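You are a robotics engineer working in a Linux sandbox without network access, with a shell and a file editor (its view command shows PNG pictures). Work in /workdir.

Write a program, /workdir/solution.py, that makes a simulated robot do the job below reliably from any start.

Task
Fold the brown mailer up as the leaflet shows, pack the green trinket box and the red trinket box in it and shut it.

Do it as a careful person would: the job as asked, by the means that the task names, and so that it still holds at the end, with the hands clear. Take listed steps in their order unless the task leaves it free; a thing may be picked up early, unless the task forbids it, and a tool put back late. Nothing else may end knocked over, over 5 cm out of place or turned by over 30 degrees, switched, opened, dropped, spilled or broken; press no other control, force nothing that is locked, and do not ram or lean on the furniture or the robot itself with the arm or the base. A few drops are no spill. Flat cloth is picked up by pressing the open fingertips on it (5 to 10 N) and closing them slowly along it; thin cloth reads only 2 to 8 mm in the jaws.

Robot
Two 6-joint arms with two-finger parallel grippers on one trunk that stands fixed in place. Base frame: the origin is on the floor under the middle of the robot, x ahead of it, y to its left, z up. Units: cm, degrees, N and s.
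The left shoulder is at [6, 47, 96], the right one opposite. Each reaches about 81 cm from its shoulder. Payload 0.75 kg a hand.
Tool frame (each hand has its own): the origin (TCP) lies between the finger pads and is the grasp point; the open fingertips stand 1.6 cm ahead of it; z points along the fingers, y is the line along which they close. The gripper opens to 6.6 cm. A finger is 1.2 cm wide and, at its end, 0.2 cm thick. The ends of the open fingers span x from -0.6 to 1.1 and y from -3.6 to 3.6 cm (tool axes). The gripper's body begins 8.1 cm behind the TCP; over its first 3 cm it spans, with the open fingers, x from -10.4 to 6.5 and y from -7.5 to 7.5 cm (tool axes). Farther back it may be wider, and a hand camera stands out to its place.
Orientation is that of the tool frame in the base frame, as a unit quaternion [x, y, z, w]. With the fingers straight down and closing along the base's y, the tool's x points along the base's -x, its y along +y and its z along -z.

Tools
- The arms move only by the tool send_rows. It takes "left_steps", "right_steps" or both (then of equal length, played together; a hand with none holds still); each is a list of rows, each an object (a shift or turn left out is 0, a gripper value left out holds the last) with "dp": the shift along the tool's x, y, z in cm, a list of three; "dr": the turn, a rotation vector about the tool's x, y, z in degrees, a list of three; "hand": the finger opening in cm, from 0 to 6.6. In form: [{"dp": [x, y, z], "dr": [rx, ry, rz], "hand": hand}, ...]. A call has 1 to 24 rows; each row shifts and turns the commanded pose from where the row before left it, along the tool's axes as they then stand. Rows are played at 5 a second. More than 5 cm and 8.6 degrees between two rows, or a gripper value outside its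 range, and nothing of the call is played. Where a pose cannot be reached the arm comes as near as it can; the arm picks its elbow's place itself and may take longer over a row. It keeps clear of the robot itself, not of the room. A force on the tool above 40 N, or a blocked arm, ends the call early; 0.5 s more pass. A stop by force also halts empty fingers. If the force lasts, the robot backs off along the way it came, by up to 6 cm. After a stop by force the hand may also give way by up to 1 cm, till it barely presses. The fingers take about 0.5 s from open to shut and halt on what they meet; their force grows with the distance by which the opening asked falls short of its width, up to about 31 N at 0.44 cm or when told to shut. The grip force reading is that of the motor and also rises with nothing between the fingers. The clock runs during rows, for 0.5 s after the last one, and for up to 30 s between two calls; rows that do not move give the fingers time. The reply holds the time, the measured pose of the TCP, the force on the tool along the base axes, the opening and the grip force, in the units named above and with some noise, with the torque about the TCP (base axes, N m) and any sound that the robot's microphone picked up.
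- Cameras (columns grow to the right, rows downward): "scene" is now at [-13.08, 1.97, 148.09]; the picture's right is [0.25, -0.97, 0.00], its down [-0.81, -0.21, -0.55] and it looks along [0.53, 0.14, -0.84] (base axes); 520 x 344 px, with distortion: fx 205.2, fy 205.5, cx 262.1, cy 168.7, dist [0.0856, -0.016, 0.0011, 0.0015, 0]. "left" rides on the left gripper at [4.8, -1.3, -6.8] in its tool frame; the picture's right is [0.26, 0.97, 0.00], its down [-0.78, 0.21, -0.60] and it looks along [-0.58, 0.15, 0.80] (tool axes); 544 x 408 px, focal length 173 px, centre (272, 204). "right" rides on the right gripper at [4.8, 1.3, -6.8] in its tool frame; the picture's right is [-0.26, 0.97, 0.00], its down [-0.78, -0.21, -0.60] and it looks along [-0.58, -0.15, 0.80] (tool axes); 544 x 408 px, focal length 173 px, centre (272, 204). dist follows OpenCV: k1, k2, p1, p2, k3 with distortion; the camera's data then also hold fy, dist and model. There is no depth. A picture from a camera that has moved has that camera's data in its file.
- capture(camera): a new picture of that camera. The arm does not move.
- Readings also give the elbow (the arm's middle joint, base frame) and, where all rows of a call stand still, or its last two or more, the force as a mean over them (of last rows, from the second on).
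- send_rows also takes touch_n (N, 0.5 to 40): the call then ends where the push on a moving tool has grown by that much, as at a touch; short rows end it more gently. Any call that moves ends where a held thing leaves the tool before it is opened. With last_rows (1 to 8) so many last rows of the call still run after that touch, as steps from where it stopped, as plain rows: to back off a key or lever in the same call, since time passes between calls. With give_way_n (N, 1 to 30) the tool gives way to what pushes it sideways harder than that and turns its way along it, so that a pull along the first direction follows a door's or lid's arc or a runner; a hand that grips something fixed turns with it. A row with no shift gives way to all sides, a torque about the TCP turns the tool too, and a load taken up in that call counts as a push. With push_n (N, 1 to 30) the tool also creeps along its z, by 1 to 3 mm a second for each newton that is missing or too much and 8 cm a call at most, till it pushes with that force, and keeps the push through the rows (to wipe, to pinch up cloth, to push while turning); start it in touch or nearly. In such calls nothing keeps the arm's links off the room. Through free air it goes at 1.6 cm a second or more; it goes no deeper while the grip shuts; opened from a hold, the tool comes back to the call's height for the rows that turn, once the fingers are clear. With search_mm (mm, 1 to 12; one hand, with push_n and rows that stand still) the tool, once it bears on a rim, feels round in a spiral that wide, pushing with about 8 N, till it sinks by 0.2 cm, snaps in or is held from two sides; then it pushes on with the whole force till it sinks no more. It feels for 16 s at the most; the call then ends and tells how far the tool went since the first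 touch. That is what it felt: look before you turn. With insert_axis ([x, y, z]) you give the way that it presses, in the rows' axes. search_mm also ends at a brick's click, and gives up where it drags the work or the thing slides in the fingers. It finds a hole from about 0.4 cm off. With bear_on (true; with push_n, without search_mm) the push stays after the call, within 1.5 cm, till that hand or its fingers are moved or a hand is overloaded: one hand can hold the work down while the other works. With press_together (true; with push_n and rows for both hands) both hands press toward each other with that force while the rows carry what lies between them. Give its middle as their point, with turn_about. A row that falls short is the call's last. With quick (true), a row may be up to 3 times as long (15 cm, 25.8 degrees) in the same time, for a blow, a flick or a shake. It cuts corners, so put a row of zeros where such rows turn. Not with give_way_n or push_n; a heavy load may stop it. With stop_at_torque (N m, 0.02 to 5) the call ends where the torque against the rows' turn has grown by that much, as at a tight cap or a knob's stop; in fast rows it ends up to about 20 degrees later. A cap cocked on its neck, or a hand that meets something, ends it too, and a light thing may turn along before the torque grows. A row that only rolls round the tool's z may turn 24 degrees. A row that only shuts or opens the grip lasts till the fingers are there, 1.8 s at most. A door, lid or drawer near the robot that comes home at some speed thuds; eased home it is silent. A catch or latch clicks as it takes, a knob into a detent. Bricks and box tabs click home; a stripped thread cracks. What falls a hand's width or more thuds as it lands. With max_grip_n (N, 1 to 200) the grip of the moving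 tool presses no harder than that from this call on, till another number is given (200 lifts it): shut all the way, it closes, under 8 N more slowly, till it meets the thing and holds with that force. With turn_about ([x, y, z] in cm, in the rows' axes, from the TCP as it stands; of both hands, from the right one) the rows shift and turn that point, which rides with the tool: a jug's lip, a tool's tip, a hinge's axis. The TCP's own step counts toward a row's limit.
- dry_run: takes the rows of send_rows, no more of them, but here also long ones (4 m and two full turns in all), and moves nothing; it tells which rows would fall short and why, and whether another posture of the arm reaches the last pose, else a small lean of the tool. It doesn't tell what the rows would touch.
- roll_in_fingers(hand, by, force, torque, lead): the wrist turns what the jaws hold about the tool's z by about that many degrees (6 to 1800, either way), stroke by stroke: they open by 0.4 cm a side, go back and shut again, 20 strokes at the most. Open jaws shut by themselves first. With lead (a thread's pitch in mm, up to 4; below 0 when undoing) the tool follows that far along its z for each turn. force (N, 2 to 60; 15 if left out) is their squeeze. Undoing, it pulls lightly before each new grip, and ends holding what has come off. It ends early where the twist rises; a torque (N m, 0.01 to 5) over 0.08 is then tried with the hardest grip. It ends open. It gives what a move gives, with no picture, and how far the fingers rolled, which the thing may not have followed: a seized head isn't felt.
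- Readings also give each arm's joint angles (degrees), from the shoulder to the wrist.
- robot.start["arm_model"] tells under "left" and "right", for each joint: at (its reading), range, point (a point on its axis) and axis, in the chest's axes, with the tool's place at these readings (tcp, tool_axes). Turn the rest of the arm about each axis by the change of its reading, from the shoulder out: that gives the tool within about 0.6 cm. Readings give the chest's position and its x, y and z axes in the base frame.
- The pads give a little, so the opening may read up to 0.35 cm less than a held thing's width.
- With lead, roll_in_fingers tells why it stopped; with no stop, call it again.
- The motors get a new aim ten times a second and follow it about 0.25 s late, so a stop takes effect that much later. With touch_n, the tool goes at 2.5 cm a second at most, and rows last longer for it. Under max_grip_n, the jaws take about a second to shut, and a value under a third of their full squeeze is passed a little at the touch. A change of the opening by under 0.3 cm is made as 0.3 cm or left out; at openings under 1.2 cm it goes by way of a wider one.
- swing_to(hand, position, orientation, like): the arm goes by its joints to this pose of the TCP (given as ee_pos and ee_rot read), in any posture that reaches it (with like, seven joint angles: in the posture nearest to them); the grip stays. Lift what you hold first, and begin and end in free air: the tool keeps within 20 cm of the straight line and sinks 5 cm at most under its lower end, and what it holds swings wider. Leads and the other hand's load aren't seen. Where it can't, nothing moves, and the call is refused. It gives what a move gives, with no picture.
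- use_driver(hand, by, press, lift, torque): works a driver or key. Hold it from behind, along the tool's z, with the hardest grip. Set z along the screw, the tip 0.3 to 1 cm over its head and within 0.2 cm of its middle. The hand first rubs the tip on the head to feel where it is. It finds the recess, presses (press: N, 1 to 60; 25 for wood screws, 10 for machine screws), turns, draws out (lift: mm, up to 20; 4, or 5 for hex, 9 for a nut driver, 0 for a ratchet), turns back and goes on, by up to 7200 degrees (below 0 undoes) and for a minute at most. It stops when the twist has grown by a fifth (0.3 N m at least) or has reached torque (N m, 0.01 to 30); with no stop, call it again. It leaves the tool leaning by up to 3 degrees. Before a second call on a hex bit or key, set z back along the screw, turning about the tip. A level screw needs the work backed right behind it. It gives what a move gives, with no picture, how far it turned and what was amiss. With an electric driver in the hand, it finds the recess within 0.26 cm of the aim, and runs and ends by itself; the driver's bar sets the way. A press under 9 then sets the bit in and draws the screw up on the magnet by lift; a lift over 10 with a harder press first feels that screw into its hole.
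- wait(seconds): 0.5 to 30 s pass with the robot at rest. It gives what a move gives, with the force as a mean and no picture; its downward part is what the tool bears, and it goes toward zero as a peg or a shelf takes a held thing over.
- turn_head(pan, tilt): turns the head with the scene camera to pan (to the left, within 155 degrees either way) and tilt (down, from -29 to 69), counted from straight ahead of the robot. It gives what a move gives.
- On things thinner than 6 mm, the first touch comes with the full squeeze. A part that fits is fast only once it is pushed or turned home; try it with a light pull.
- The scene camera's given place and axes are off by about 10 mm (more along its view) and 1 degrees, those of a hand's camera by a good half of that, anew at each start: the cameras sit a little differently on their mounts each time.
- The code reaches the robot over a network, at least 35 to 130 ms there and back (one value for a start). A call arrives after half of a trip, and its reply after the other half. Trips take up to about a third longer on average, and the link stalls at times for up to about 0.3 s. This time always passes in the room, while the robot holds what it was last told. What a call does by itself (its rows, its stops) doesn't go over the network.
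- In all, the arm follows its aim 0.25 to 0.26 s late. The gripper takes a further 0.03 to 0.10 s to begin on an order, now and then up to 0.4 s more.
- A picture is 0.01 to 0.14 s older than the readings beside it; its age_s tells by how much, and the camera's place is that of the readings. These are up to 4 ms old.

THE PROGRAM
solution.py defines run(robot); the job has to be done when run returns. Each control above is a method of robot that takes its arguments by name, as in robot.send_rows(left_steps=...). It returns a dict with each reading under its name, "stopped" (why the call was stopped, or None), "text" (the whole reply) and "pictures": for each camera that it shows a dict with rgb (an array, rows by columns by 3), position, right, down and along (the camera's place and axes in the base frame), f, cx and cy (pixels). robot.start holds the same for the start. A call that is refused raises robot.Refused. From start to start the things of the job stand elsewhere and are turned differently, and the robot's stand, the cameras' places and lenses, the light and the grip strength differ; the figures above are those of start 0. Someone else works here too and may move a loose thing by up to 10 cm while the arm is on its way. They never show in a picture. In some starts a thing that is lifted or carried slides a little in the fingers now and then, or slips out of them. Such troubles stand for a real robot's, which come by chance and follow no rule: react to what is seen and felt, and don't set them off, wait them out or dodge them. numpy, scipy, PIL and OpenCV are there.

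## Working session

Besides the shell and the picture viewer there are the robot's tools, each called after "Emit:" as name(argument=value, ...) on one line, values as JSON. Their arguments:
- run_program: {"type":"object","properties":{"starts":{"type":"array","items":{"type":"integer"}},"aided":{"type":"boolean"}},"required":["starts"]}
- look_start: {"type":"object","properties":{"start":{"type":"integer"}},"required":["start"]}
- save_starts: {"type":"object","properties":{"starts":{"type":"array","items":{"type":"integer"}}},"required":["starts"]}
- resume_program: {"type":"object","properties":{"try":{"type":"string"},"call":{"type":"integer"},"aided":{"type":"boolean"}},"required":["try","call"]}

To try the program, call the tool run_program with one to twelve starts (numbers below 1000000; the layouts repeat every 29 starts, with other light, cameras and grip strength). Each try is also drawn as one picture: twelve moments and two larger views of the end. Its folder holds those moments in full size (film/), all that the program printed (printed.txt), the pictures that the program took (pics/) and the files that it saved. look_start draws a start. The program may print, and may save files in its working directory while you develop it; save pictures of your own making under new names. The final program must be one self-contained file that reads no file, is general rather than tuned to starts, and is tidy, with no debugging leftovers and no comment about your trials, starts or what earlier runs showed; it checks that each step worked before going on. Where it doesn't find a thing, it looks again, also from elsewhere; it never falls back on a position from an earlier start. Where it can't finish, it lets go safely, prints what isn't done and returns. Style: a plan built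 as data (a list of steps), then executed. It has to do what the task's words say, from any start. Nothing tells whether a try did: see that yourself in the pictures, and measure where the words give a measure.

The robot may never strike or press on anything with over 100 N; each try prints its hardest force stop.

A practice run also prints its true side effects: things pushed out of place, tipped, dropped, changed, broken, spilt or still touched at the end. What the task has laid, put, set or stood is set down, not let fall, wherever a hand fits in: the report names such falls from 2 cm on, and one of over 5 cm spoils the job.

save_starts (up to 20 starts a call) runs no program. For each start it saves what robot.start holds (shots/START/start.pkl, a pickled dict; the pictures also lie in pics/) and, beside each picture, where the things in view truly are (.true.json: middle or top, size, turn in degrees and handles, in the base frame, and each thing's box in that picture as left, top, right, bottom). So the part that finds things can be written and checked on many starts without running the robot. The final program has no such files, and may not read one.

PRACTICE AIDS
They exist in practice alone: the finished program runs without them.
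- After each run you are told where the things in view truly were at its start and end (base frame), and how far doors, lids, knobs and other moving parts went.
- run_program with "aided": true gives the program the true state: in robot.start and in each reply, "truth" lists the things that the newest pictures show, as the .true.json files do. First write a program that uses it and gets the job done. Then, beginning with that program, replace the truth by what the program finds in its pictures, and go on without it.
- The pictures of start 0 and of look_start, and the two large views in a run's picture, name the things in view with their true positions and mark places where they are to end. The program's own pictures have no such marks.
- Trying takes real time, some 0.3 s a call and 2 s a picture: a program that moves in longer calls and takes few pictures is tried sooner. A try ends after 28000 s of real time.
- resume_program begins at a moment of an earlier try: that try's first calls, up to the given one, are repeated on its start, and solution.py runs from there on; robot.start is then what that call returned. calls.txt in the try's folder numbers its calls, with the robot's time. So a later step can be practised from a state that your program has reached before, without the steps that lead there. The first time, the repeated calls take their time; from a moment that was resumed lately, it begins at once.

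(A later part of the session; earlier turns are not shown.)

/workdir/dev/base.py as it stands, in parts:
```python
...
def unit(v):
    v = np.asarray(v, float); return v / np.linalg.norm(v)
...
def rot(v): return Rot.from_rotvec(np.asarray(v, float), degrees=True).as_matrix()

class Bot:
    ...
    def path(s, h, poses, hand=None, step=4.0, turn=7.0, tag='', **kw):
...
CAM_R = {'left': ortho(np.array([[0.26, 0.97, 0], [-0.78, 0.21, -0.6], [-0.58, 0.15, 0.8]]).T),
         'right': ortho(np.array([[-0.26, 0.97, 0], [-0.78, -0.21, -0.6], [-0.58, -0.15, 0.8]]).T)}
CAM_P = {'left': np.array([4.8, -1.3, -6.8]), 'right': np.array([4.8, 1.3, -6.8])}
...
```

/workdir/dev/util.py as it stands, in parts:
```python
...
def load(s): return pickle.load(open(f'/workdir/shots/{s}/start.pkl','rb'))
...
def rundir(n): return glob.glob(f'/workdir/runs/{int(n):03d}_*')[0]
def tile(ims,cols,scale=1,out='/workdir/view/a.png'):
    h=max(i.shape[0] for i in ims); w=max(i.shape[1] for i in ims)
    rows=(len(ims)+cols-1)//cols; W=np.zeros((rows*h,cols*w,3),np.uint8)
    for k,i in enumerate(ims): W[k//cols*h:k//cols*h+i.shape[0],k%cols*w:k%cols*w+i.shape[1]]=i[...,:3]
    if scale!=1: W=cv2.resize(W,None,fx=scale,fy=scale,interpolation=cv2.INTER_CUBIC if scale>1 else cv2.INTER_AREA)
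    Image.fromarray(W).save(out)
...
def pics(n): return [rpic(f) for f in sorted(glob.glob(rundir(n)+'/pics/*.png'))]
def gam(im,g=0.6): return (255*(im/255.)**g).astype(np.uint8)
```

Emit:
run_program(starts=[4,0,7,21], aided=true)

```text
start 4: the program ran to its end; ended at 86 s after 74 calls; force stops 0; side effects: none; picture: runs/006_start4/film.png
truly, at the start (base frame, cm): brown mailer middle [36.8, 13.6, 74.1], turned -76.0 degrees; green trinket box middle [57.3, -11.4, 75.7], turned 76.0 degrees; brown mailer inside top [37.2, 13.7, 74.3], turned -76.0 degrees; red trinket box middle [59.2, -4.3, 75.7], turned 76.0 degrees; brown mailer front wall middle [28.8, 11.6, 74.1], turned to 0.0 degrees (shut 90.0, open 0.0); brown mailer left front ear middle [26.4, 21.8, 74.1], turned to -0.0 degrees (shut 90.0, open 0.0); brown mailer left outer wall middle [34.2, 24.3, 74.1], turned to -0.0 degrees (shut 90.0, open 0.0); brown mailer left wall top middle [33.5, 27.2, 74.1], turned to 0.0 degrees (shut 90.0, open 0.0); brown mailer left inner wall middle [32.8, 30.0, 74.1], turned to 0.0 degrees (shut 90.0, open 0.0); brown mailer back wall middle [44.9, 15.6, 74.1], turned to -0.0 degrees (shut 90.0, open 0.0); brown mailer left back ear middle [42.3, 25.7, 74.1], turned to 0.0 degrees (shut 90.0, open 0.0); brown mailer right front ear middle [31.4, 1.5, 74.1], turned to -0.0 degrees (shut 90.0, open 0.0); brown mailer right outer wall middle [39.5, 2.9, 74.1], turned to -0.0 degrees (shut 90.0, open 0.0); brown mailer right wall top middle [40.2, 0.0, 74.1], turned to 0.0 degrees (shut 90.0, open 0.0); brown mailer right back ear middle [47.3, 5.4, 74.1], turned to 0.0 degrees (shut 90.0, open 0.0); brown mailer lid middle [52.8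, 17.5, 74.1], turned to -0.0 degrees (shut 90.0, open 0.0)
truly, at the end (base frame, cm): brown mailer middle [36.8, 13.6, 74.1], turned -76.0 degrees; green trinket box middle [57.3, -11.4, 75.7], turned 76.0 degrees; brown mailer inside top [37.2, 13.7, 74.3], turned -76.0 degrees; red trinket box middle [59.2, -4.3, 75.7], turned 76.0 degrees; brown mailer right inner wall middle [40.9, -2.8, 74.1], turned to 0.0 degrees (shut 90.0, open 0.0); brown mailer right wall top middle [40.2, 0.0, 74.1], turned to 0.0 degrees (shut 90.0, open 0.0); brown mailer right outer wall middle [39.5, 2.9, 74.1], turned to -0.0 degrees (shut 90.0, open 0.0); brown mailer right back ear middle [47.3, 5.4, 74.1], turned to 0.0 degrees (shut 90.0, open 0.0); brown mailer right front ear middle [31.4, 1.5, 74.1], turned to -0.0 degrees (shut 90.0, open 0.0); brown mailer right lid wing middle [55.1, 8.7, 74.1], turned to 0.0 degrees (shut 90.0, open 0.0); brown mailer back wall middle [44.9, 15.6, 74.1], turned to -0.0 degrees (shut 90.0, open 0.0); brown mailer front wall middle [28.8, 11.6, 74.1], turned to 0.0 degrees (shut 90.0, open 0.0); goods board middle [58.3, -7.9, 74.3], turned 76.0 degrees; brown mailer lid middle [52.8, 17.5, 74.1], turned to -0.0 degrees (shut 90.0, open 0.0); brown mailer left outer wall middle [34.2, 24.3, 74.1], turned to -0.0 degrees (shut 90.0, open 0.0); brown mailer left back ear middle [42.3, 25.7, 74.1], turned to 0.0 degrees (shut 90.0, open 0.0)
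truly, parts that move: brown mailer front wall turns from 90 (shut) to 0 (open) degrees: 0 at the start, 0 to 0 on the way, 0 at the end; brown mailer left front ear turns from 90 (shut) to 0 (open) degrees: -0 at the start, -0 to -0 on the way, -0 at the end; brown mailer left outer wall turns from 90 (shut) to 0 (open) degrees: -0 at the start, -0 to -0 on the way, -0 at the end; brown mailer left wall top turns from 90 (shut) to 0 (open) degrees: 0 at the start, 0 to 0 on the way, 0 at the end; brown mailer left inner wall turns from 90 (shut) to 0 (open) degrees: 0 at the start, 0 to 0 on the way, 0 at the end; brown mailer back wall turns from 90 (shut) to 0 (open) degrees: -0 at the start, -0 to -0 on the way, -0 at the end; brown mailer left back ear turns from 90 (shut) to 0 (open) degrees: 0 at the start, 0 to 0 on the way, 0 at the end; brown mailer right front ear turns from 90 (shut) to 0 (open) degrees: -0 at the start, -0 to -0 on the way, -0 at the end

start 0: the program ran to its end; ended at 92 s after 74 calls; force stops 0; side effects: none; picture: runs/006_start0/film.png
truly, at the start (base frame, cm): brown mailer middle [32.0, 15.4, 74.1], turned -67.0 degrees; green trinket box middle [59.3, -14.6, 75.7], turned 26.0 degrees; brown mailer inside top [32.4, 15.5, 74.3], turned -67.0 degrees; red trinket box middle [66.0, -11.3, 75.7], turned 26.0 degrees; brown mailer back wall middle [39.7, 18.6, 74.1], turned to -0.0 degrees (shut 90.0, open 0.0); brown mailer left back ear middle [35.4, 28.2, 74.1], turned to 0.0 degrees (shut 90.0, open 0.0); brown mailer left outer wall middle [27.7, 25.5, 74.1], turned to -0.0 degrees (shut 90.0, open 0.0); brown mailer lid middle [47.2, 21.8, 74.1], turned to -0.0 degrees (shut 90.0, open 0.0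); brown mailer left wall top middle [26.5, 28.2, 74.1], turned to 0.0 degrees (shut 90.0, open 0.0); brown mailer left lid wing middle [43.7, 30.3, 74.1], turned to 0.0 degrees (shut 90.0, open 0.0); brown mailer right back ear middle [43.7, 8.9, 74.1], turned to 0.0 degrees (shut 90.0, open 0.0); brown mailer front wall middle [24.4, 12.1, 74.1], turned to 0.0 degrees (shut 90.0, open 0.0); brown mailer left inner wall middle [25.4, 30.9, 74.1], turned to 0.0 degrees (shut 90.0, open 0.0); brown mailer right outer wall middle [36.4, 5.3, 74.1], turned to -0.0 degrees (shut 90.0, open 0.0); brown mailer right lid wing middle [50.9, 13.5, 74.1], turned to 0.0 degrees (shut 90.0, open 0.0); brown mailer right wall top middle [37.5, 2.5, 74.1], turned to 0.0 degrees (shut 90.0, open 0.0)
truly, at the end (base frame, cm): brown mailer middle [31.3, 14.4, 74.2], turned -72.0 degrees; green trinket box middle [59.3, -14.6, 75.7], turned 26.0 degrees; brown mailer inside top [31.7, 14.5, 74.3], turned -72.0 degrees; red trinket box middle [66.0, -11.3, 75.7], turned 26.0 degrees; brown mailer right wall top middle [35.6, 1.1, 74.2], turned to -0.1 degrees (shut 90.0, open 0.0); brown mailer right outer wall middle [34.7, 3.9, 74.2], turned to 0.0 degrees (shut 90.0, open 0.0); brown mailer right inner wall middle [36.5, -1.7, 74.2], turned to 0.0 degrees (shut 90.0, open 0.0); brown mailer right front ear middle [26.8, 1.9, 74.2], turned to 0.0 degrees (shut 90.0, open 0.0); brown mailer right back ear middle [42.3, 6.9, 74.2], turned to 0.0 degrees (shut 90.0, open 0.0); brown mailer front wall middle [23.5, 11.8, 74.2], turned to 0.0 degrees (shut 90.0, open 0.0); brown mailer back wall middle [39.3, 16.9, 74.2], turned to -0.0 degrees (shut 90.0, open 0.0); brown mailer right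 lid wing middle [49.9, 10.8, 74.2], turned to 0.0 degrees (shut 90.0, open 0.0); brown mailer lid middle [47.0, 19.4, 74.2], turned to 0.0 degrees (shut 90.0, open 0.0); brown mailer left outer wall middle [28.0, 24.8, 74.2], turned to 0.0 degrees (shut 90.0, open 0.0); brown mailer left front ear middle [20.4, 21.8, 74.2], turned to 0.0 degrees (shut 90.0, open 0.0); brown mailer left back ear middle [35.9, 26.8, 74.2], turned to 0.0 degrees (shut 90.0, open 0.0)
truly, parts that move: brown mailer back wall turns from 90 (shut) to 0 (open) degrees: -0 at the start, -0 to -0 on the way, -0 at the end; brown mailer left back ear turns from 90 (shut) to 0 (open) degrees: 0 at the start, 0 to 0 on the way, 0 at the end; brown mailer left outer wall turns from 90 (shut) to 0 (open) degrees: -0 at the start, -0 to -0 on the way, 0 at the end; brown mailer lid turns from 90 (shut) to 0 (open) degrees: -0 at the start, -0 to -0 on the way, 0 at the end; brown mailer left wall top turns from 90 (shut) to 0 (open) degrees: 0 at the start, 0 to 0 on the way, 0 at the end; brown mailer left lid wing turns from 90 (shut) to 0 (open) degrees: 0 at the start, 0 to 0 on the way, 0 at the end; brown mailer right back ear turns from 90 (shut) to 0 (open) degrees: 0 at the start, 0 to 0 on the way, 0 at the end; brown mailer front wall turns from 90 (shut) to 0 (open) degrees: 0 at the start, 0 to 0 on the way, 0 at the end

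start 7: the program ran to its end; ended at 94 s after 74 calls; force stops 0; side effects: none; picture: runs/006_start7/film.png
truly, at the start (base frame, cm): brown mailer middle [32.6, 3.6, 74.1], turned -42.0 degrees; green trinket box middle [56.3, -11.3, 75.7], turned -50.0 degrees; brown mailer inside top [32.9, 3.9, 74.3], turned -42.0 degrees; red trinket box middle [61.1, -16.9, 75.7], turned -50.0 degrees; brown mailer left outer wall middle [24.4, 10.9, 74.1], turned to -0.0 degrees (shut 90.0, open 0.0); brown mailer left wall top middle [22.2, 12.9, 74.1], turned to 0.0 degrees (shut 90.0, open 0.0); brown mailer right front ear middle [35.0, -9.5, 74.1], turned to -0.0 degrees (shut 90.0, open 0.0); brown mailer left back ear middle [30.2, 16.7, 74.1], turned to 0.0 degrees (shut 90.0, open 0.0); brown mailer left front ear middle [19.4, 4.4, 74.1], turned to -0.0 degrees (shut 90.0, open 0.0); brown mailer left inner wall middle [20.0, 14.8, 74.1], turned to 0.0 degrees (shut 90.0, open 0.0); brown mailer back wall middle [38.1, 9.8, 74.1], turned to -0.0 degrees (shut 90.0, open 0.0); brown mailer front wall middle [27.1, -2.6, 74.1], turned to 0.0 degrees (shut 90.0, open 0.0); brown mailer right inner wall middle [45.3, -7.6, 74.1], turned to 0.0 degrees (shut 90.0, open 0.0); brown mailer right wall top middle [43.1, -5.7, 74.1], turned to 0.0 degrees (shut 90.0, open 0.0); brown mailer left lid wing middle [36.8, 22.0, 74.1], turned to 0.0 degrees (shut 90.0, open 0.0); brown mailer right outer wall middle [40.8, -3.7, 74.1], turned to -0.0 degrees (shut 90.0, open 0.0)
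truly, at the end (base frame, cm): brown mailer middle [32.6, 3.6, 74.1], turned -42.0 degrees; green trinket box middle [56.3, -11.3, 75.7], turned -50.0 degrees; brown mailer inside top [32.9, 3.9, 74.3], turned -42.0 degrees; brown mailer back wall middle [38.1, 9.8, 74.1], turned to -0.0 degrees (shut 90.0, open 0.0); brown mailer right outer wall middle [40.8, -3.7, 74.1], turned to -0.0 degrees (shut 90.0, open 0.0); brown mailer front wall middle [27.1, -2.6, 74.1], turned to 0.0 degrees (shut 90.0, open 0.0); brown mailer right back ear middle [45.9, 2.8, 74.1], turned to 0.0 degrees (shut 90.0, open 0.0); brown mailer right wall top middle [43.1, -5.7, 74.1], turned to 0.0 degrees (shut 90.0, open 0.0); brown mailer right front ear middle [35.0, -9.5, 74.1], turned to -0.0 degrees (shut 90.0, open 0.0); brown mailer left outer wall middle [24.4, 10.9, 74.1], turned to -0.0 degrees (shut 90.0, open 0.0); brown mailer right inner wall middle [45.3, -7.6, 74.1], turned to 0.0 degrees (shut 90.0, open 0.0); brown mailer left back ear middle [30.2, 16.7, 74.1], turned to 0.0 degrees (shut 90.0, open 0.0); brown mailer left front ear middle [19.4, 4.4, 74.1], turned to -0.0 degrees (shut 90.0, open 0.0); brown mailer lid middle [43.5, 15.9, 74.1], turned to -0.0 degrees (shut 90.0, open 0.0); brown mailer left wall top middle [22.2, 12.9, 74.1], turned to 0.0 degrees (shut 90.0, open 0.0); brown mailer right lid wing middle [50.4, 9.9, 74.1], turned to 0.0 degrees (shut 90.0, open 0.0)
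truly, parts that move: brown mailer left outer wall turns from 90 (shut) to 0 (open) degrees: -0 at the start, -0 to -0 on the way, -0 at the end; brown mailer left wall top turns from 90 (shut) to 0 (open) degrees: 0 at the start, 0 to 0 on the way, 0 at the end; brown mailer right front ear turns from 90 (shut) to 0 (open) degrees: -0 at the start, -0 to -0 on the way, -0 at the end; brown mailer left back ear turns from 90 (shut) to 0 (open) degrees: 0 at the start, 0 to 0 on the way, 0 at the end; brown mailer left front ear turns from 90 (shut) to 0 (open) degrees: -0 at the start, -0 to -0 on the way, -0 at the end; brown mailer left inner wall turns from 90 (shut) to 0 (open) degrees: 0 at the start, 0 to 0 on the way, 0 at the end; brown mailer back wall turns from 90 (shut) to 0 (open) degrees: -0 at the start, -0 to -0 on the way, -0 at the end; brown mailer front wall turns from 90 (shut) to 0 (open) degrees: 0 at the start, 0 to 0 on the way, 0 at the end

start 21: the program ran to its end; ended at 80 s after 74 calls; force stops 1, the hardest at 47 N; side effects: none; picture: runs/006_start21/film.png
truly, at the start (base frame, cm): brown mailer middle [36.0, 6.0, 74.1], turned -40.0 degrees; green trinket box middle [65.6, -13.5, 75.7], turned -166.0 degrees; brown mailer inside top [36.3, 6.3, 74.3], turned -40.0 degrees; red trinket box middle [58.4, -15.3, 75.7], turned -166.0 degrees; brown mailer left outer wall middle [27.5, 13.0, 74.1], turned to -0.0 degrees (shut 90.0, open 0.0); brown mailer back wall middle [41.3, 12.4, 74.1], turned to -0.0 degrees (shut 90.0, open 0.0); brown mailer left back ear middle [33.1, 18.9, 74.1], turned to 0.0 degrees (shut 90.0, open 0.0); brown mailer front wall middle [30.8, -0.4, 74.1], turned to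 0.0 degrees (shut 90.0, open 0.0); brown mailer left wall top middle [25.2, 14.9, 74.1], turned to 0.0 degrees (shut 90.0, open 0.0); brown mailer left front ear middle [22.8, 6.3, 74.1], turned to -0.0 degrees (shut 90.0, open 0.0); brown mailer left inner wall middle [23.0, 16.7, 74.1], turned to 0.0 degrees (shut 90.0, open 0.0); brown mailer right outer wall middle [44.5, -1.0, 74.1], turned to -0.0 degrees (shut 90.0, open 0.0); brown mailer lid middle [46.5, 18.7, 74.1], turned to -0.0 degrees (shut 90.0, open 0.0); brown mailer right back ear middle [49.3, 5.6, 74.1], turned to 0.0 degrees (shut 90.0, open 0.0); brown mailer left lid wing middle [39.5, 24.6, 74.1], turned to 0.0 degrees (shut 90.0, open 0.0); brown mailer right front ear middle [38.9, -7.0, 74.1], turned to -0.0 degrees (shut 90.0, open 0.0)
truly, at the end (base frame, cm): brown mailer middle [37.1, 6.0, 74.2], turned -38.0 degrees; green trinket box middle [65.6, -13.5, 75.7], turned -166.0 degrees; brown mailer inside top [37.3, 6.3, 74.3], turned -38.0 degrees; red trinket box middle [58.4, -15.3, 75.7], turned -166.0 degrees; brown mailer right front ear middle [40.4, -6.9, 74.2], turned to 0.2 degrees (shut 90.0, open 0.0); brown mailer front wall middle [32.0, -0.6, 74.2], turned to 0.2 degrees (shut 90.0, open 0.0); brown mailer right outer wall middle [45.8, -0.7, 74.2], turned to 0.6 degrees (shut 90.0, open 0.0); brown mailer right wall top middle [48.2, -2.5, 74.2], turned to -0.0 degrees (shut 90.0, open 0.0); brown mailer right inner wall middle [50.5, -4.3, 74.2], turned to -0.0 degrees (shut 90.0, open 0.0); brown mailer left front ear middle [23.8, 5.9, 74.2], turned to 0.2 degrees (shut 90.0, open 0.0); brown mailer right back ear middle [50.3, 6.1, 74.2], turned to 0.2 degrees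 (shut 90.0, open 0.0); brown mailer left outer wall middle [28.4, 12.7, 74.2], turned to 0.0 degrees (shut 90.0, open 0.0); brown mailer back wall middle [42.1, 12.6, 74.2], turned to -0.0 degrees (shut 90.0, open 0.0); brown mailer left wall top middle [26.0, 14.5, 74.2], turned to -0.0 degrees (shut 90.0, open 0.0); goods board middle [62.0, -14.4, 74.3], turned -166.0 degrees; brown mailer left inner wall middle [23.7, 16.3, 74.2], turned to -0.0 degrees (shut 90.0, open 0.0)
truly, parts that move: brown mailer left outer wall turns from 90 (shut) to 0 (open) degrees: -0 at the start, -0 to 0.1 on the way, 0 at the end; brown mailer back wall turns from 90 (shut) to 0 (open) degrees: -0 at the start, -0 to -0 on the way, -0 at the end; brown mailer left back ear turns from 90 (shut) to 0 (open) degrees: 0 at the start, 0 to 0.1 on the way, 0.1 at the end; brown mailer front wall turns from 90 (shut) to 0 (open) degrees: 0 at the start, 0 to 0.2 on the way, 0.2 at the end; brown mailer left wall top turns from 90 (shut) to 0 (open) degrees: 0 at the start, 0 to 0 on the way, -0 at the end; brown mailer left front ear turns from 90 (shut) to 0 (open) degrees: -0 at the start, -0 to 0.2 on the way, 0.2 at the end; brown mailer left inner wall turns from 90 (shut) to 0 (open) degrees: 0 at the start, 0 to 0 on the way, -0 at the end; brown mailer right outer wall turns from 90 (shut) to 0 (open) degrees: -0 at the start, -0 to 0.8 on the way, 0.6 at the end
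```

```bash
cd /workdir; ls runs; head -3 runs/006*/out.txt; grep STOP runs/00[6-9]*/out.txt; python3 -c "
import sys; sys.path.insert(0,'dev')
from util import *
tile([p['rgb'] for p in pics(7)[3:]],6,.5)"
```

```text
003_start10
004_start4
005_start4
006_start0
006_start21
006_start4
006_start7
==> runs/006_start0/out.txt <==
left [ 0.03 -0.01 -0.01] [-0.02 -0.    0.03] [ 0.02 -0.04  0.03 -0.01  0.03 -0.01]
right [ 0.04 -0.01  0.05] [0.08 0.1  0.11] [-0.04 -0.12  0.21 -0.01 -0.21  0.08]
 left t=4.4 p [38.53 23.58 89.49] err [-0.03 -0.27  0.57] [-0.57 -0.75  0.02] F [1.3, -0.7, 1.8] o 6.59 j [25.3, 10.3, 0.0, 113.5, 28.6, 49.8, -106.7]

==> runs/006_start21/out.txt <==
left [ 0.05 -0.04 -0.01] [-0.07  0.04 -0.06] [ 0.05 -0.12  0.17 -0.07 -0.02  0.11]
right [ 0.04 -0.02  0.01] [-0.02  0.04 -0.03] [ 0.06 -0.07  0.1  -0.   -0.08  0.03]
 left t=5.2 p [38.28 15.03 86.49] err [ 0.11 -0.46  0.66] [-1.12 -0.64 -0.26] F [-0.9, -0.6, 1.7] o 6.59 j [31.3, 17.8, 0.0, 118.7, 70.5, 34.2, -129.8]

==> runs/006_start4/out.txt <==
left [ 0.02 -0.03 -0.01] [0.01 0.08 0.02] [ 0.02 -0.1   0.11 -0.06 -0.07  0.01]
right [ 0.05 -0.06  0.04] [ 0.   -0.09 -0.06] [ 0.08 -0.09  0.17 -0.05 -0.01  0.03]
 left t=4.4 p [41.63 22.13 86.73] err [-0.17 -0.39  0.02] [-0.21  0.49 -0.06] F [-4.5, 3.1, 0.3] o 6.6 j [30.0, 42.4, 0.0, 67.6, 11.0, 98.9, -87.4]

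==> runs/006_start7/out.txt <==
left [ 0.02 -0.01 -0.01] [-0.07  0.04  0.02] [ 0.04 -0.01  0.   -0.07  0.04  0.02]
right [0.01 0.02 0.01] [0.03 0.   0.1 ] [ 0.01 -0.02  0.05 -0.03 -0.01  0.11]
 left t=5.6 p [30.8  11.3  87.78] err [-0.12 -0.46  0.4 ] [-0.74 -0.3  -0.26] F [-0.2, 0.0, 0.8] o 6.6 j [51.5, 22.5, 0.0, 95.0, 9.0, 63.4, -73.1]
runs/006_start21/out.txt:STOP  stopped in row 3 (right hand): the force on the tool passed its limit at 47 N (the readings are from after the stop); the commanded pose is now the measured oneTraceback (most recent call last):
  File "<string>", line 4, in <module>
    tile([p['rgb'] for p in pics(7)[3:]],6,.5)
                            ~~~~^^^
  File "/workdir/dev/util.py", line 31, in pics
    def pics(n): return [rpic(f) for f in sorted(glob.glob(rundir(n)+'/pics/*.png'))]
                                                           ~~~~~~^^^
  File "/workdir/dev/util.py", line 22, in rundir
    def rundir(n): return glob.glob(f'/workdir/runs/{int(n):03d}_*')[0]
                          ~~~~~~~~~~~~~~~~~~~~~~~~~~~~~~~~~~~~~~~~~~^^^
IndexError: list index out of range
```

View /workdir/view/a.png

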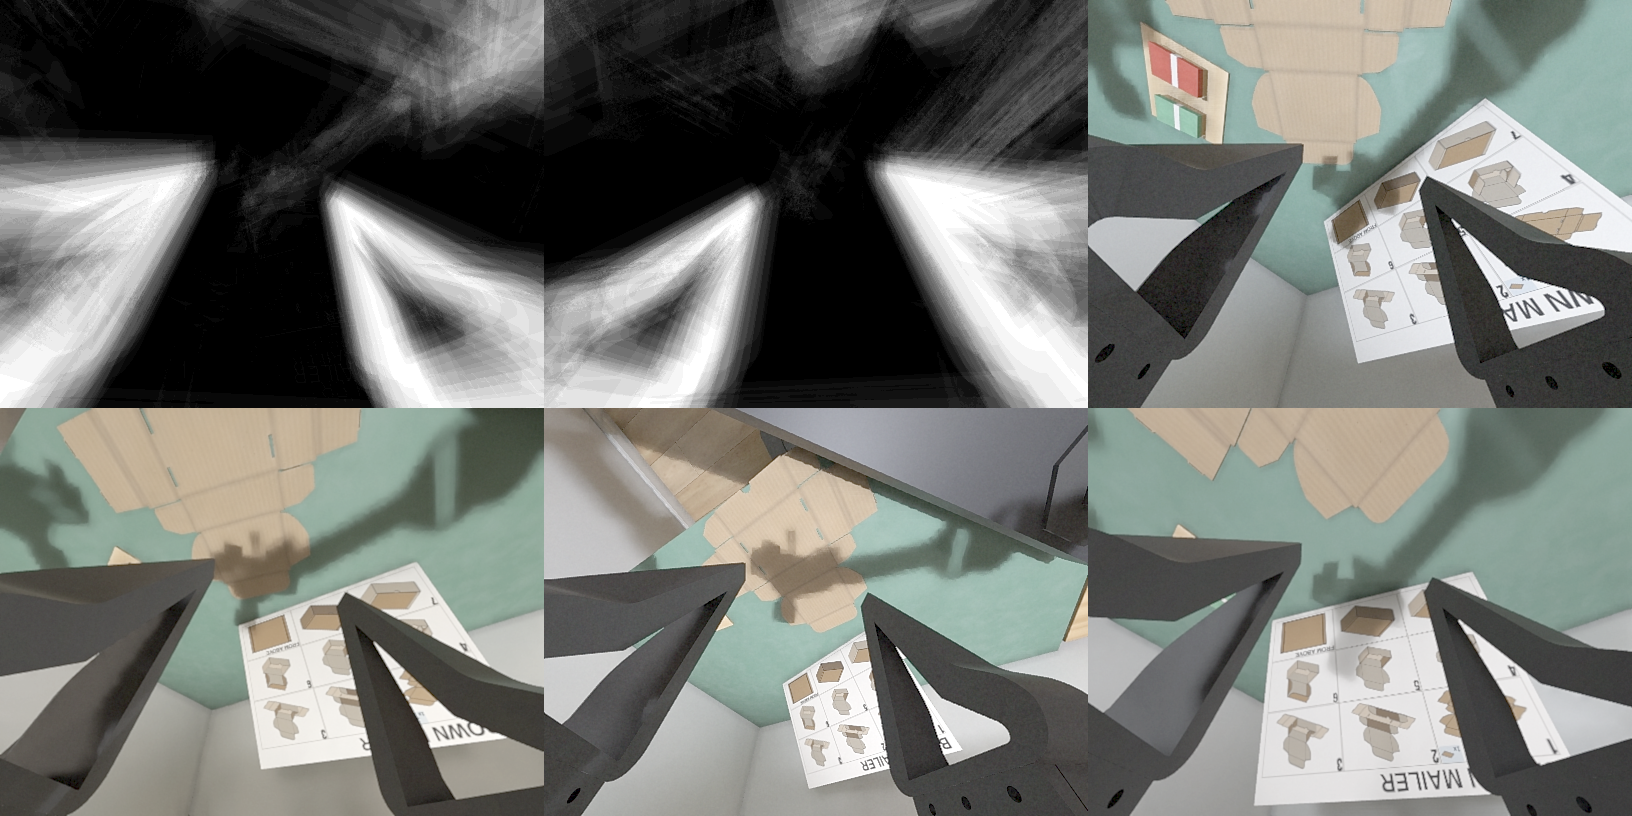

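```bash
cd /workdir; python3 - <<'E'
import re
s=open('dev/util.py').read()
s=s.replace("def rundir(n): return glob.glob(f'/workdir/runs/{int(n):03d}_*')[0]","def rundir(n): return glob.glob(f'/workdir/runs/{n[0]:03d}_start{n[1]}' if isinstance(n,tuple) else f'/workdir/runs/{int(n):03d}_*')[0]")
s+='''
def shots(n,tag=None):
    out=[];last=None
    for t,rep,cmd in pickle.load(open(rundir(n)+'/log.pkl','rb')):
        if 'left_ee_pos' in rep: last=rep
        for c,p in rep.get('pictures',{}).items():
            if tag is None or t==tag: out.append(dict(p,cam=c,rep=last,tag=t,truth=rep.get('truth')))
    return out
'''
open('dev/util.py','w').write(s)
E
python3 - <<'E'
import sys; sys.path.insert(0,'/workdir/dev')
from util import *
ims=[]
for st,h in[(4,'left'),(7,'right')]:
    S=[p for p in shots((6,st),'cal') if p['cam']==h]
    print([p['rep'][h+'_opening'] for p in S])
    for k in range(3):
        im=np.max([p['rgb'] for p in S[k::3]],0); ims.append(im)
    for k in range(3):
        im=np.max([p['rgb'] for p in S[k::3]],0); ims.append(cv2.resize(gam(im[130:232,204+(k==0)*(-60 if h=='left' else 60):340+(k==0)*(-60 if h=='left' else 60)]),None,fx=4,fy=4,interpolation=cv2.INTER_CUBIC))
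tile(ims,3,.8)
E
```

```text
[6.6, 4.0, 1.51, 6.55, 3.95, 1.46, 6.6, 4.0, 1.51, 6.6, 4.0, 1.51, 6.55, 3.95, 1.46, 6.58, 3.98, 1.48]
[6.6, 4.0, 1.5, 6.6, 4.0, 1.5, 6.55, 3.95, 1.45, 6.6, 4.0, 1.5, 6.6, 4.0, 1.5, 6.6, 4.0, 1.5]
```

View /workdir/view/a.png

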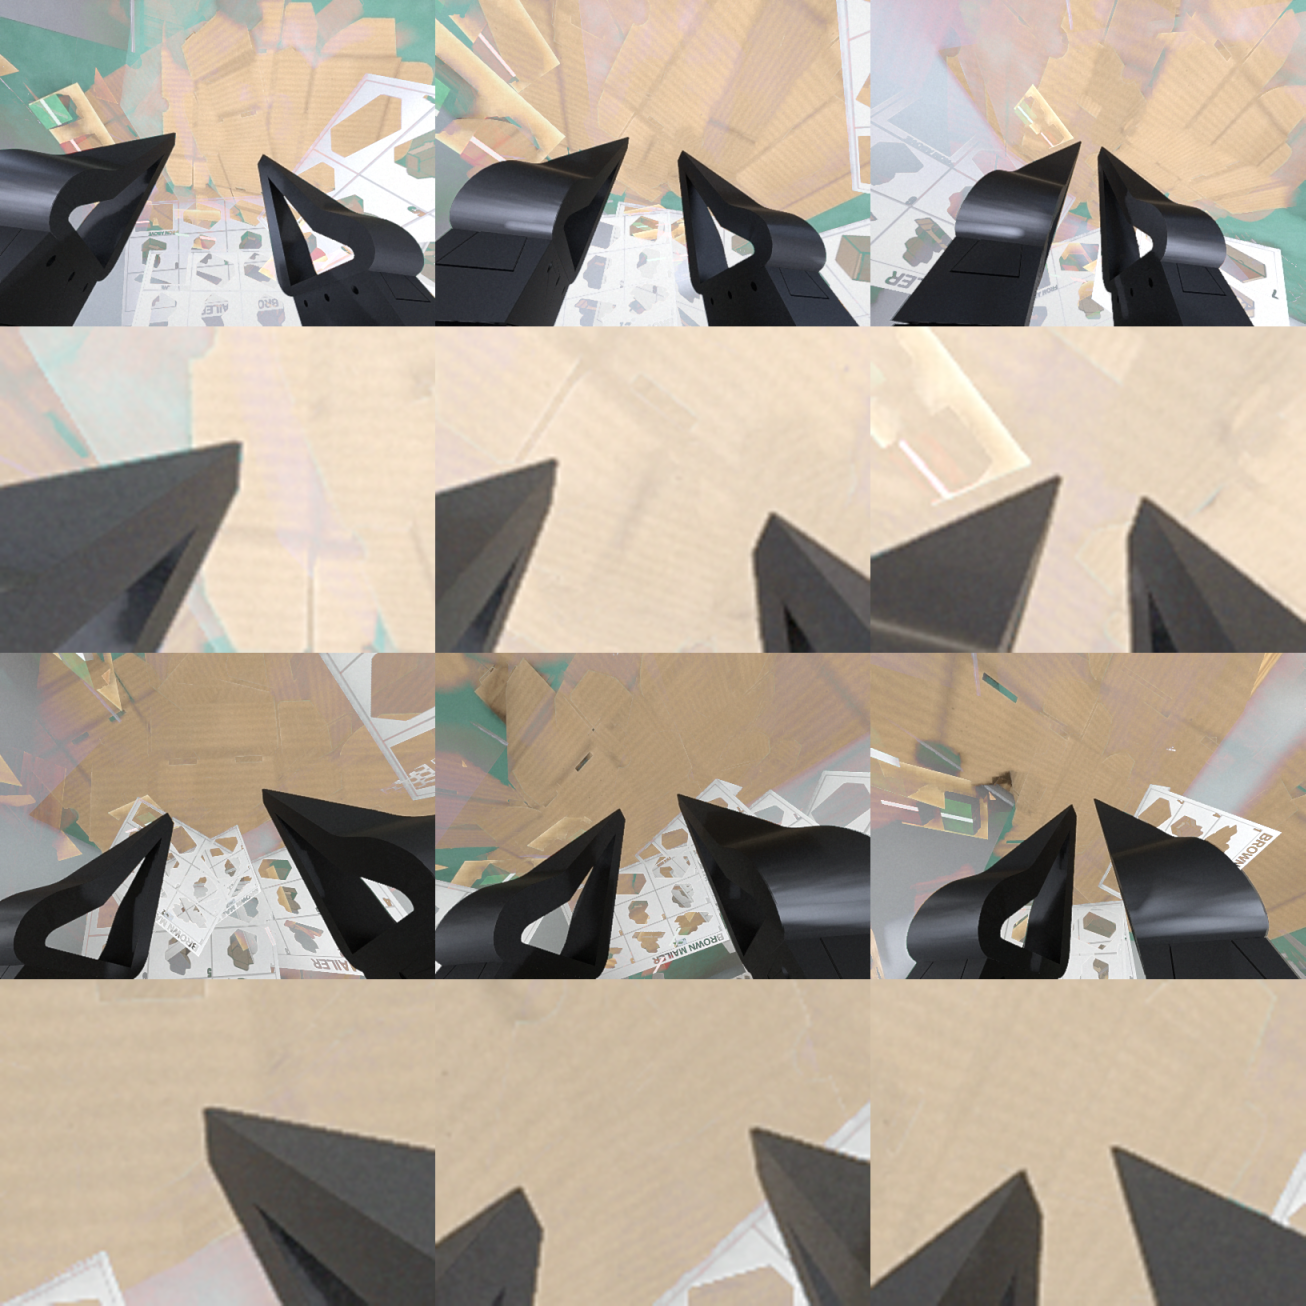

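```bash
cd /workdir; cat > dev/fitfinger.py <<'E'
import sys; sys.path.insert(0,'/workdir/dev')
from util import *
so=sys.stdout
exec(open('/workdir/dev/base.py').read().split('import sys')[0])
from scipy.optimize import least_squares
from scipy.ndimage import map_coordinates, gaussian_filter
F=172.7; C0=np.array([272-.5,204-.5])
def pr(h,v,X):
    R=rot(v[3:])@CAM_R[h]; x=(X-CAM_P[h]-v[:3])@R; return C0+F*x[...,:2]/x[...,2:]
def segs(m,o):
    A,B=m[:3],m[3:6]; C=np.r_[m[6:8],-1.5]; D=np.r_[m[8:10],-3.0]; A2=A+[0,m[10],0]
    out=[]
    for s in(1,-1):
        f=lambda P:(P+[0,o/2,0])*[1,s,1]
        for P,Q,n in((C,A2,14),(A,B,5),(B,D,18)):
            out.append((f(P),f(Q),n,s))
    return out
def samples(h,v,m,o):
    U=[];N=[]
    for P,Q,n,s in segs(m,o):
        t=np.linspace(.06,.94,n)[:,None] if n>5 else np.linspace(.25,.75,n)[:,None]
        u=pr(h,v,P+(Q-P)*t); d=unit(u[-1]-u[0]); U.append(u); N.append(np.tile(np.array([-d[1],d[0]])*s,(n,1)))
    return np.vstack(U),np.vstack(N)
data=[]
for st in(4,0,7,21):
    for h in('left','right'):
        S=[p for p in shots((6,st),'cal') if p['cam']==h]
        data.append((h,[(np.max([p['rgb'] for p in S[k::3]],0),np.min([p['rep'][h+'_opening'] for p in S[k::3]])*.5+np.mean([p['rep'][h+'_opening'] for p in S[k::3]])*.5) for k in(0,1)],st))
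for s in range(29):
    for h in('left','right'):
        if s not in(4,0,7,21): data.append((h,[(load(s)['pictures'][h]['rgb'],6.59)],s))
m=np.array([.6,0,1.9,-.4,0,1.9,1.7,1.6,-1.9,.5,.03])
def gray(im): return im.astype(np.float32).mean(-1)
def coarse(h,ims,m):
    G=[np.log(gray(im)+10) for im,o in ims]; v=np.zeros(6); rng=np.random.default_rng(0)
    for sg,sd,n in((5,1,1500),(3,.4,500),(1.5,.15,400)):
        GG=[gaussian_filter(g,sg*.7) for g in G]
        def sc(v):
            t=0
            for g,(im,o) in zip(GG,ims):
                U,N=samples(h,v,m,o); a=U+N*sg;b=U-N*sg
                t+=np.clip(map_coordinates(g,a.T[::-1],order=1,mode='nearest')-map_coordinates(g,b.T[::-1],order=1,mode='nearest'),-1,1).sum()
            return t
        best=sc(v)
        for i in range(n//3):
            w=v*(i>n//8 or sg<5)+rng.normal(size=6)*[.6,.6,.6,.4,.4,.4]*sd*(1 if i<=n//8 else .3); t=sc(w)
            if t>best: best,v=t,w
    return v
def meas(h,ims,v,m,r):
    out=[]
    for im,o in ims:
        U,N=samples(h,v,m,o); t=np.arange(-r,r+.01,.25); P=U[:,None]+N[:,None]*t[:,None]
        g=map_coordinates(gaussian_filter(gray(im),.6),[P[...,1],P[...,0]],order=1,mode='nearest'); d=g[:,4:]-g[:,:-4]; k=d.argmax(1); i=np.arange(len(k))
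        w=np.clip(d-.6*d.max(1,keepdims=True),0,None)*(abs(np.arange(d.shape[1])-k[:,None])<6); s=(w*t[2:-2]).sum(1)/(w.sum(1)+1e-9)
        out.append((U+N*s[:,None],N,np.clip(d[i,k]/20,0,1)*(d[i,k]>6)))
    return out
def res(h,ims,v,m,E):
    return np.concatenate([((samples(h,v,m,o)[0]-T)*N).sum(1)*w for (im,o),(T,N,w) in zip(ims,E)]+[v/[.6,.6,.6,.5,.5,.5]*.3])
def fit(D,V,m,its):
    for r in its:
        E=[meas(h,ims,v,m,r) for (h,ims,_),v in zip(D,V)]; n=len(D)
        for it in range(3):
            H=np.zeros((11+6*n,)*2); g=np.zeros(11+6*n); rms=[]
            for i,((h,ims,_),e) in enumerate(zip(D,E)):
                x=np.r_[m,V[i]]; f=lambda x:res(h,ims,x[11:],x[:11],e); r0=f(x); J=np.array([(f(x+1e-4*d)-r0)/1e-4 for d in np.eye(17)]).T
                w=1/(1+(r0/(r/5))**2); w[-6:]=1; ix=np.r_[:11,11+6*i:17+6*i]; H[np.ix_(ix,ix)]+=J.T@(J*w[:,None]); g[ix]+=J.T@(r0*w); rms.append(np.median(abs(r0)))
            d=-np.linalg.solve(H+1e-3*np.eye(len(g)),g); m=m+d[:11]; V=V+d[11:].reshape(-1,6)
        print(r,m,np.mean(rms))
    return V,m,rms
V=np.array([coarse(h,ims,m) for h,ims,_ in data[:8]]); V,m,rms=fit(data[:8],V,m,(8,6,4,3)); print(V,np.array(rms))
V=np.vstack([V,[coarse(h,ims,m) for h,ims,_ in data[8:]]]); V,m,rms=fit(data,V,m,(6,4,3,3)); print(V[:8],V.mean(0),V.std(0),np.array(rms))
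pickle.dump((m,{(s,h):v for (h,_,s),v in zip(data,V)}),open('/workdir/dev/mounts.pkl','wb'))
T=[]
for (h,ims,s),v in list(zip(data,V))[:12:2]:
    im,o=ims[-1]; im=cv2.resize(im[100:340,112:432],None,fx=2,fy=2); 
    for u in samples(h,v,m,o)[0]: cv2.circle(im,tuple(np.round((u-[112,100]+.5)*2-.5).astype(int).tolist()),1,(255,0,0),-1)
    T.append(im)
tile(T,3,.8)
np.set_printoptions(precision=3); print(m)
E
time python3 dev/fitfinger.py
```

```text
8 [ 0.45 -0.01  1.93 -0.52 -0.01  1.91  1.11  1.82 -2.27  0.48  0.21] 0.184907992137956
6 [ 0.42 -0.01  1.6  -0.52 -0.02  1.58  1.07  1.53 -2.17  0.45  0.2 ] 0.1749229767291321
4 [ 0.42 -0.    1.54 -0.52 -0.01  1.52  1.05  1.52 -2.14  0.44  0.18] 0.17813157550855938
3 [ 0.42  0.    1.59 -0.53 -0.01  1.55  1.05  1.53 -2.16  0.44  0.17] 0.16995045858360092
[[ 0.38 -0.12 -0.45  0.49 -0.5   0.07]
 [-0.43  0.65  0.27 -0.03 -0.43 -0.03]
 [ 0.35 -0.26 -0.04 -0.05 -0.49  0.24]
 [ 0.38  0.01 -0.12 -0.13  0.36  0.07]
 [-0.39  0.6   0.02 -0.07  0.03  0.3 ]
 [ 0.04  0.28  0.33 -0.28  0.62  0.79]
 [-0.19  0.29 -0.06 -0.19  0.42 -0.16]
 [-0.14 -0.1  -0.   -0.21 -0.01 -0.22]] [0.1  0.1  0.14 0.14 0.11 0.1  0.09 0.57]
6 [ 0.87 -0.    1.55 -0.09 -0.01  1.52  1.5   1.49 -1.69  0.43  0.18] 0.09989937314241643
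4 [ 0.86  0.    1.51 -0.09 -0.01  1.48  1.49  1.47 -1.68  0.43  0.18] 0.09620481556133535
3 [ 0.86  0.01  1.51 -0.1  -0.01  1.49  1.49  1.47 -1.67  0.43  0.17] 0.09274912153882577
3 [ 0.86  0.01  1.52 -0.1  -0.01  1.49  1.49  1.47 -1.67  0.43  0.17] 0.09276147575987805
[[ 0.81 -0.1  -0.53  0.59 -0.42  0.13]
 [ 0.01  0.64  0.19 -0.12 -0.37 -0.07]
 [ 0.78 -0.26 -0.12 -0.03 -0.36  0.23]
 [ 0.8   0.01 -0.21 -0.16  0.52  0.11]
 [ 0.04  0.6  -0.05 -0.03  0.12  0.32]
 [ 0.48  0.26  0.25 -0.39  0.68  0.73]
 [ 0.25  0.3  -0.13 -0.15  0.47 -0.13]
 [ 0.29 -0.08 -0.09 -0.18  0.08 -0.13]] [-0.   -0.01  0.   -0.02 -0.    0.01] [0.46 0.41 0.55 0.46 0.43 0.37] [0.1  0.09 0.14 0.14 0.1  0.1  0.09 0.57 0.07 0.08 0.07 0.05 0.05 0.22 0.06 0.07 0.11 0.2  0.06 0.09 0.08 0.07 0.08 0.07 0.07 0.06 0.06 0.06 0.09 0.03 0.1  0.05 0.1  0.07 0.09 0.07 0.06 0.15 0.1
 0.08 0.08 0.09 0.05 0.08 0.08 0.07 0.06 0.07 0.08 0.11 0.13 0.07 0.1  0.06 0.07 0.06 0.08 0.05]
[ 0.863  0.006  1.516 -0.096 -0.005  1.491  1.491  1.47  -1.675  0.429  0.174]
real	0m23.712s
user	0m23.536s
sys	0m0.252s
```

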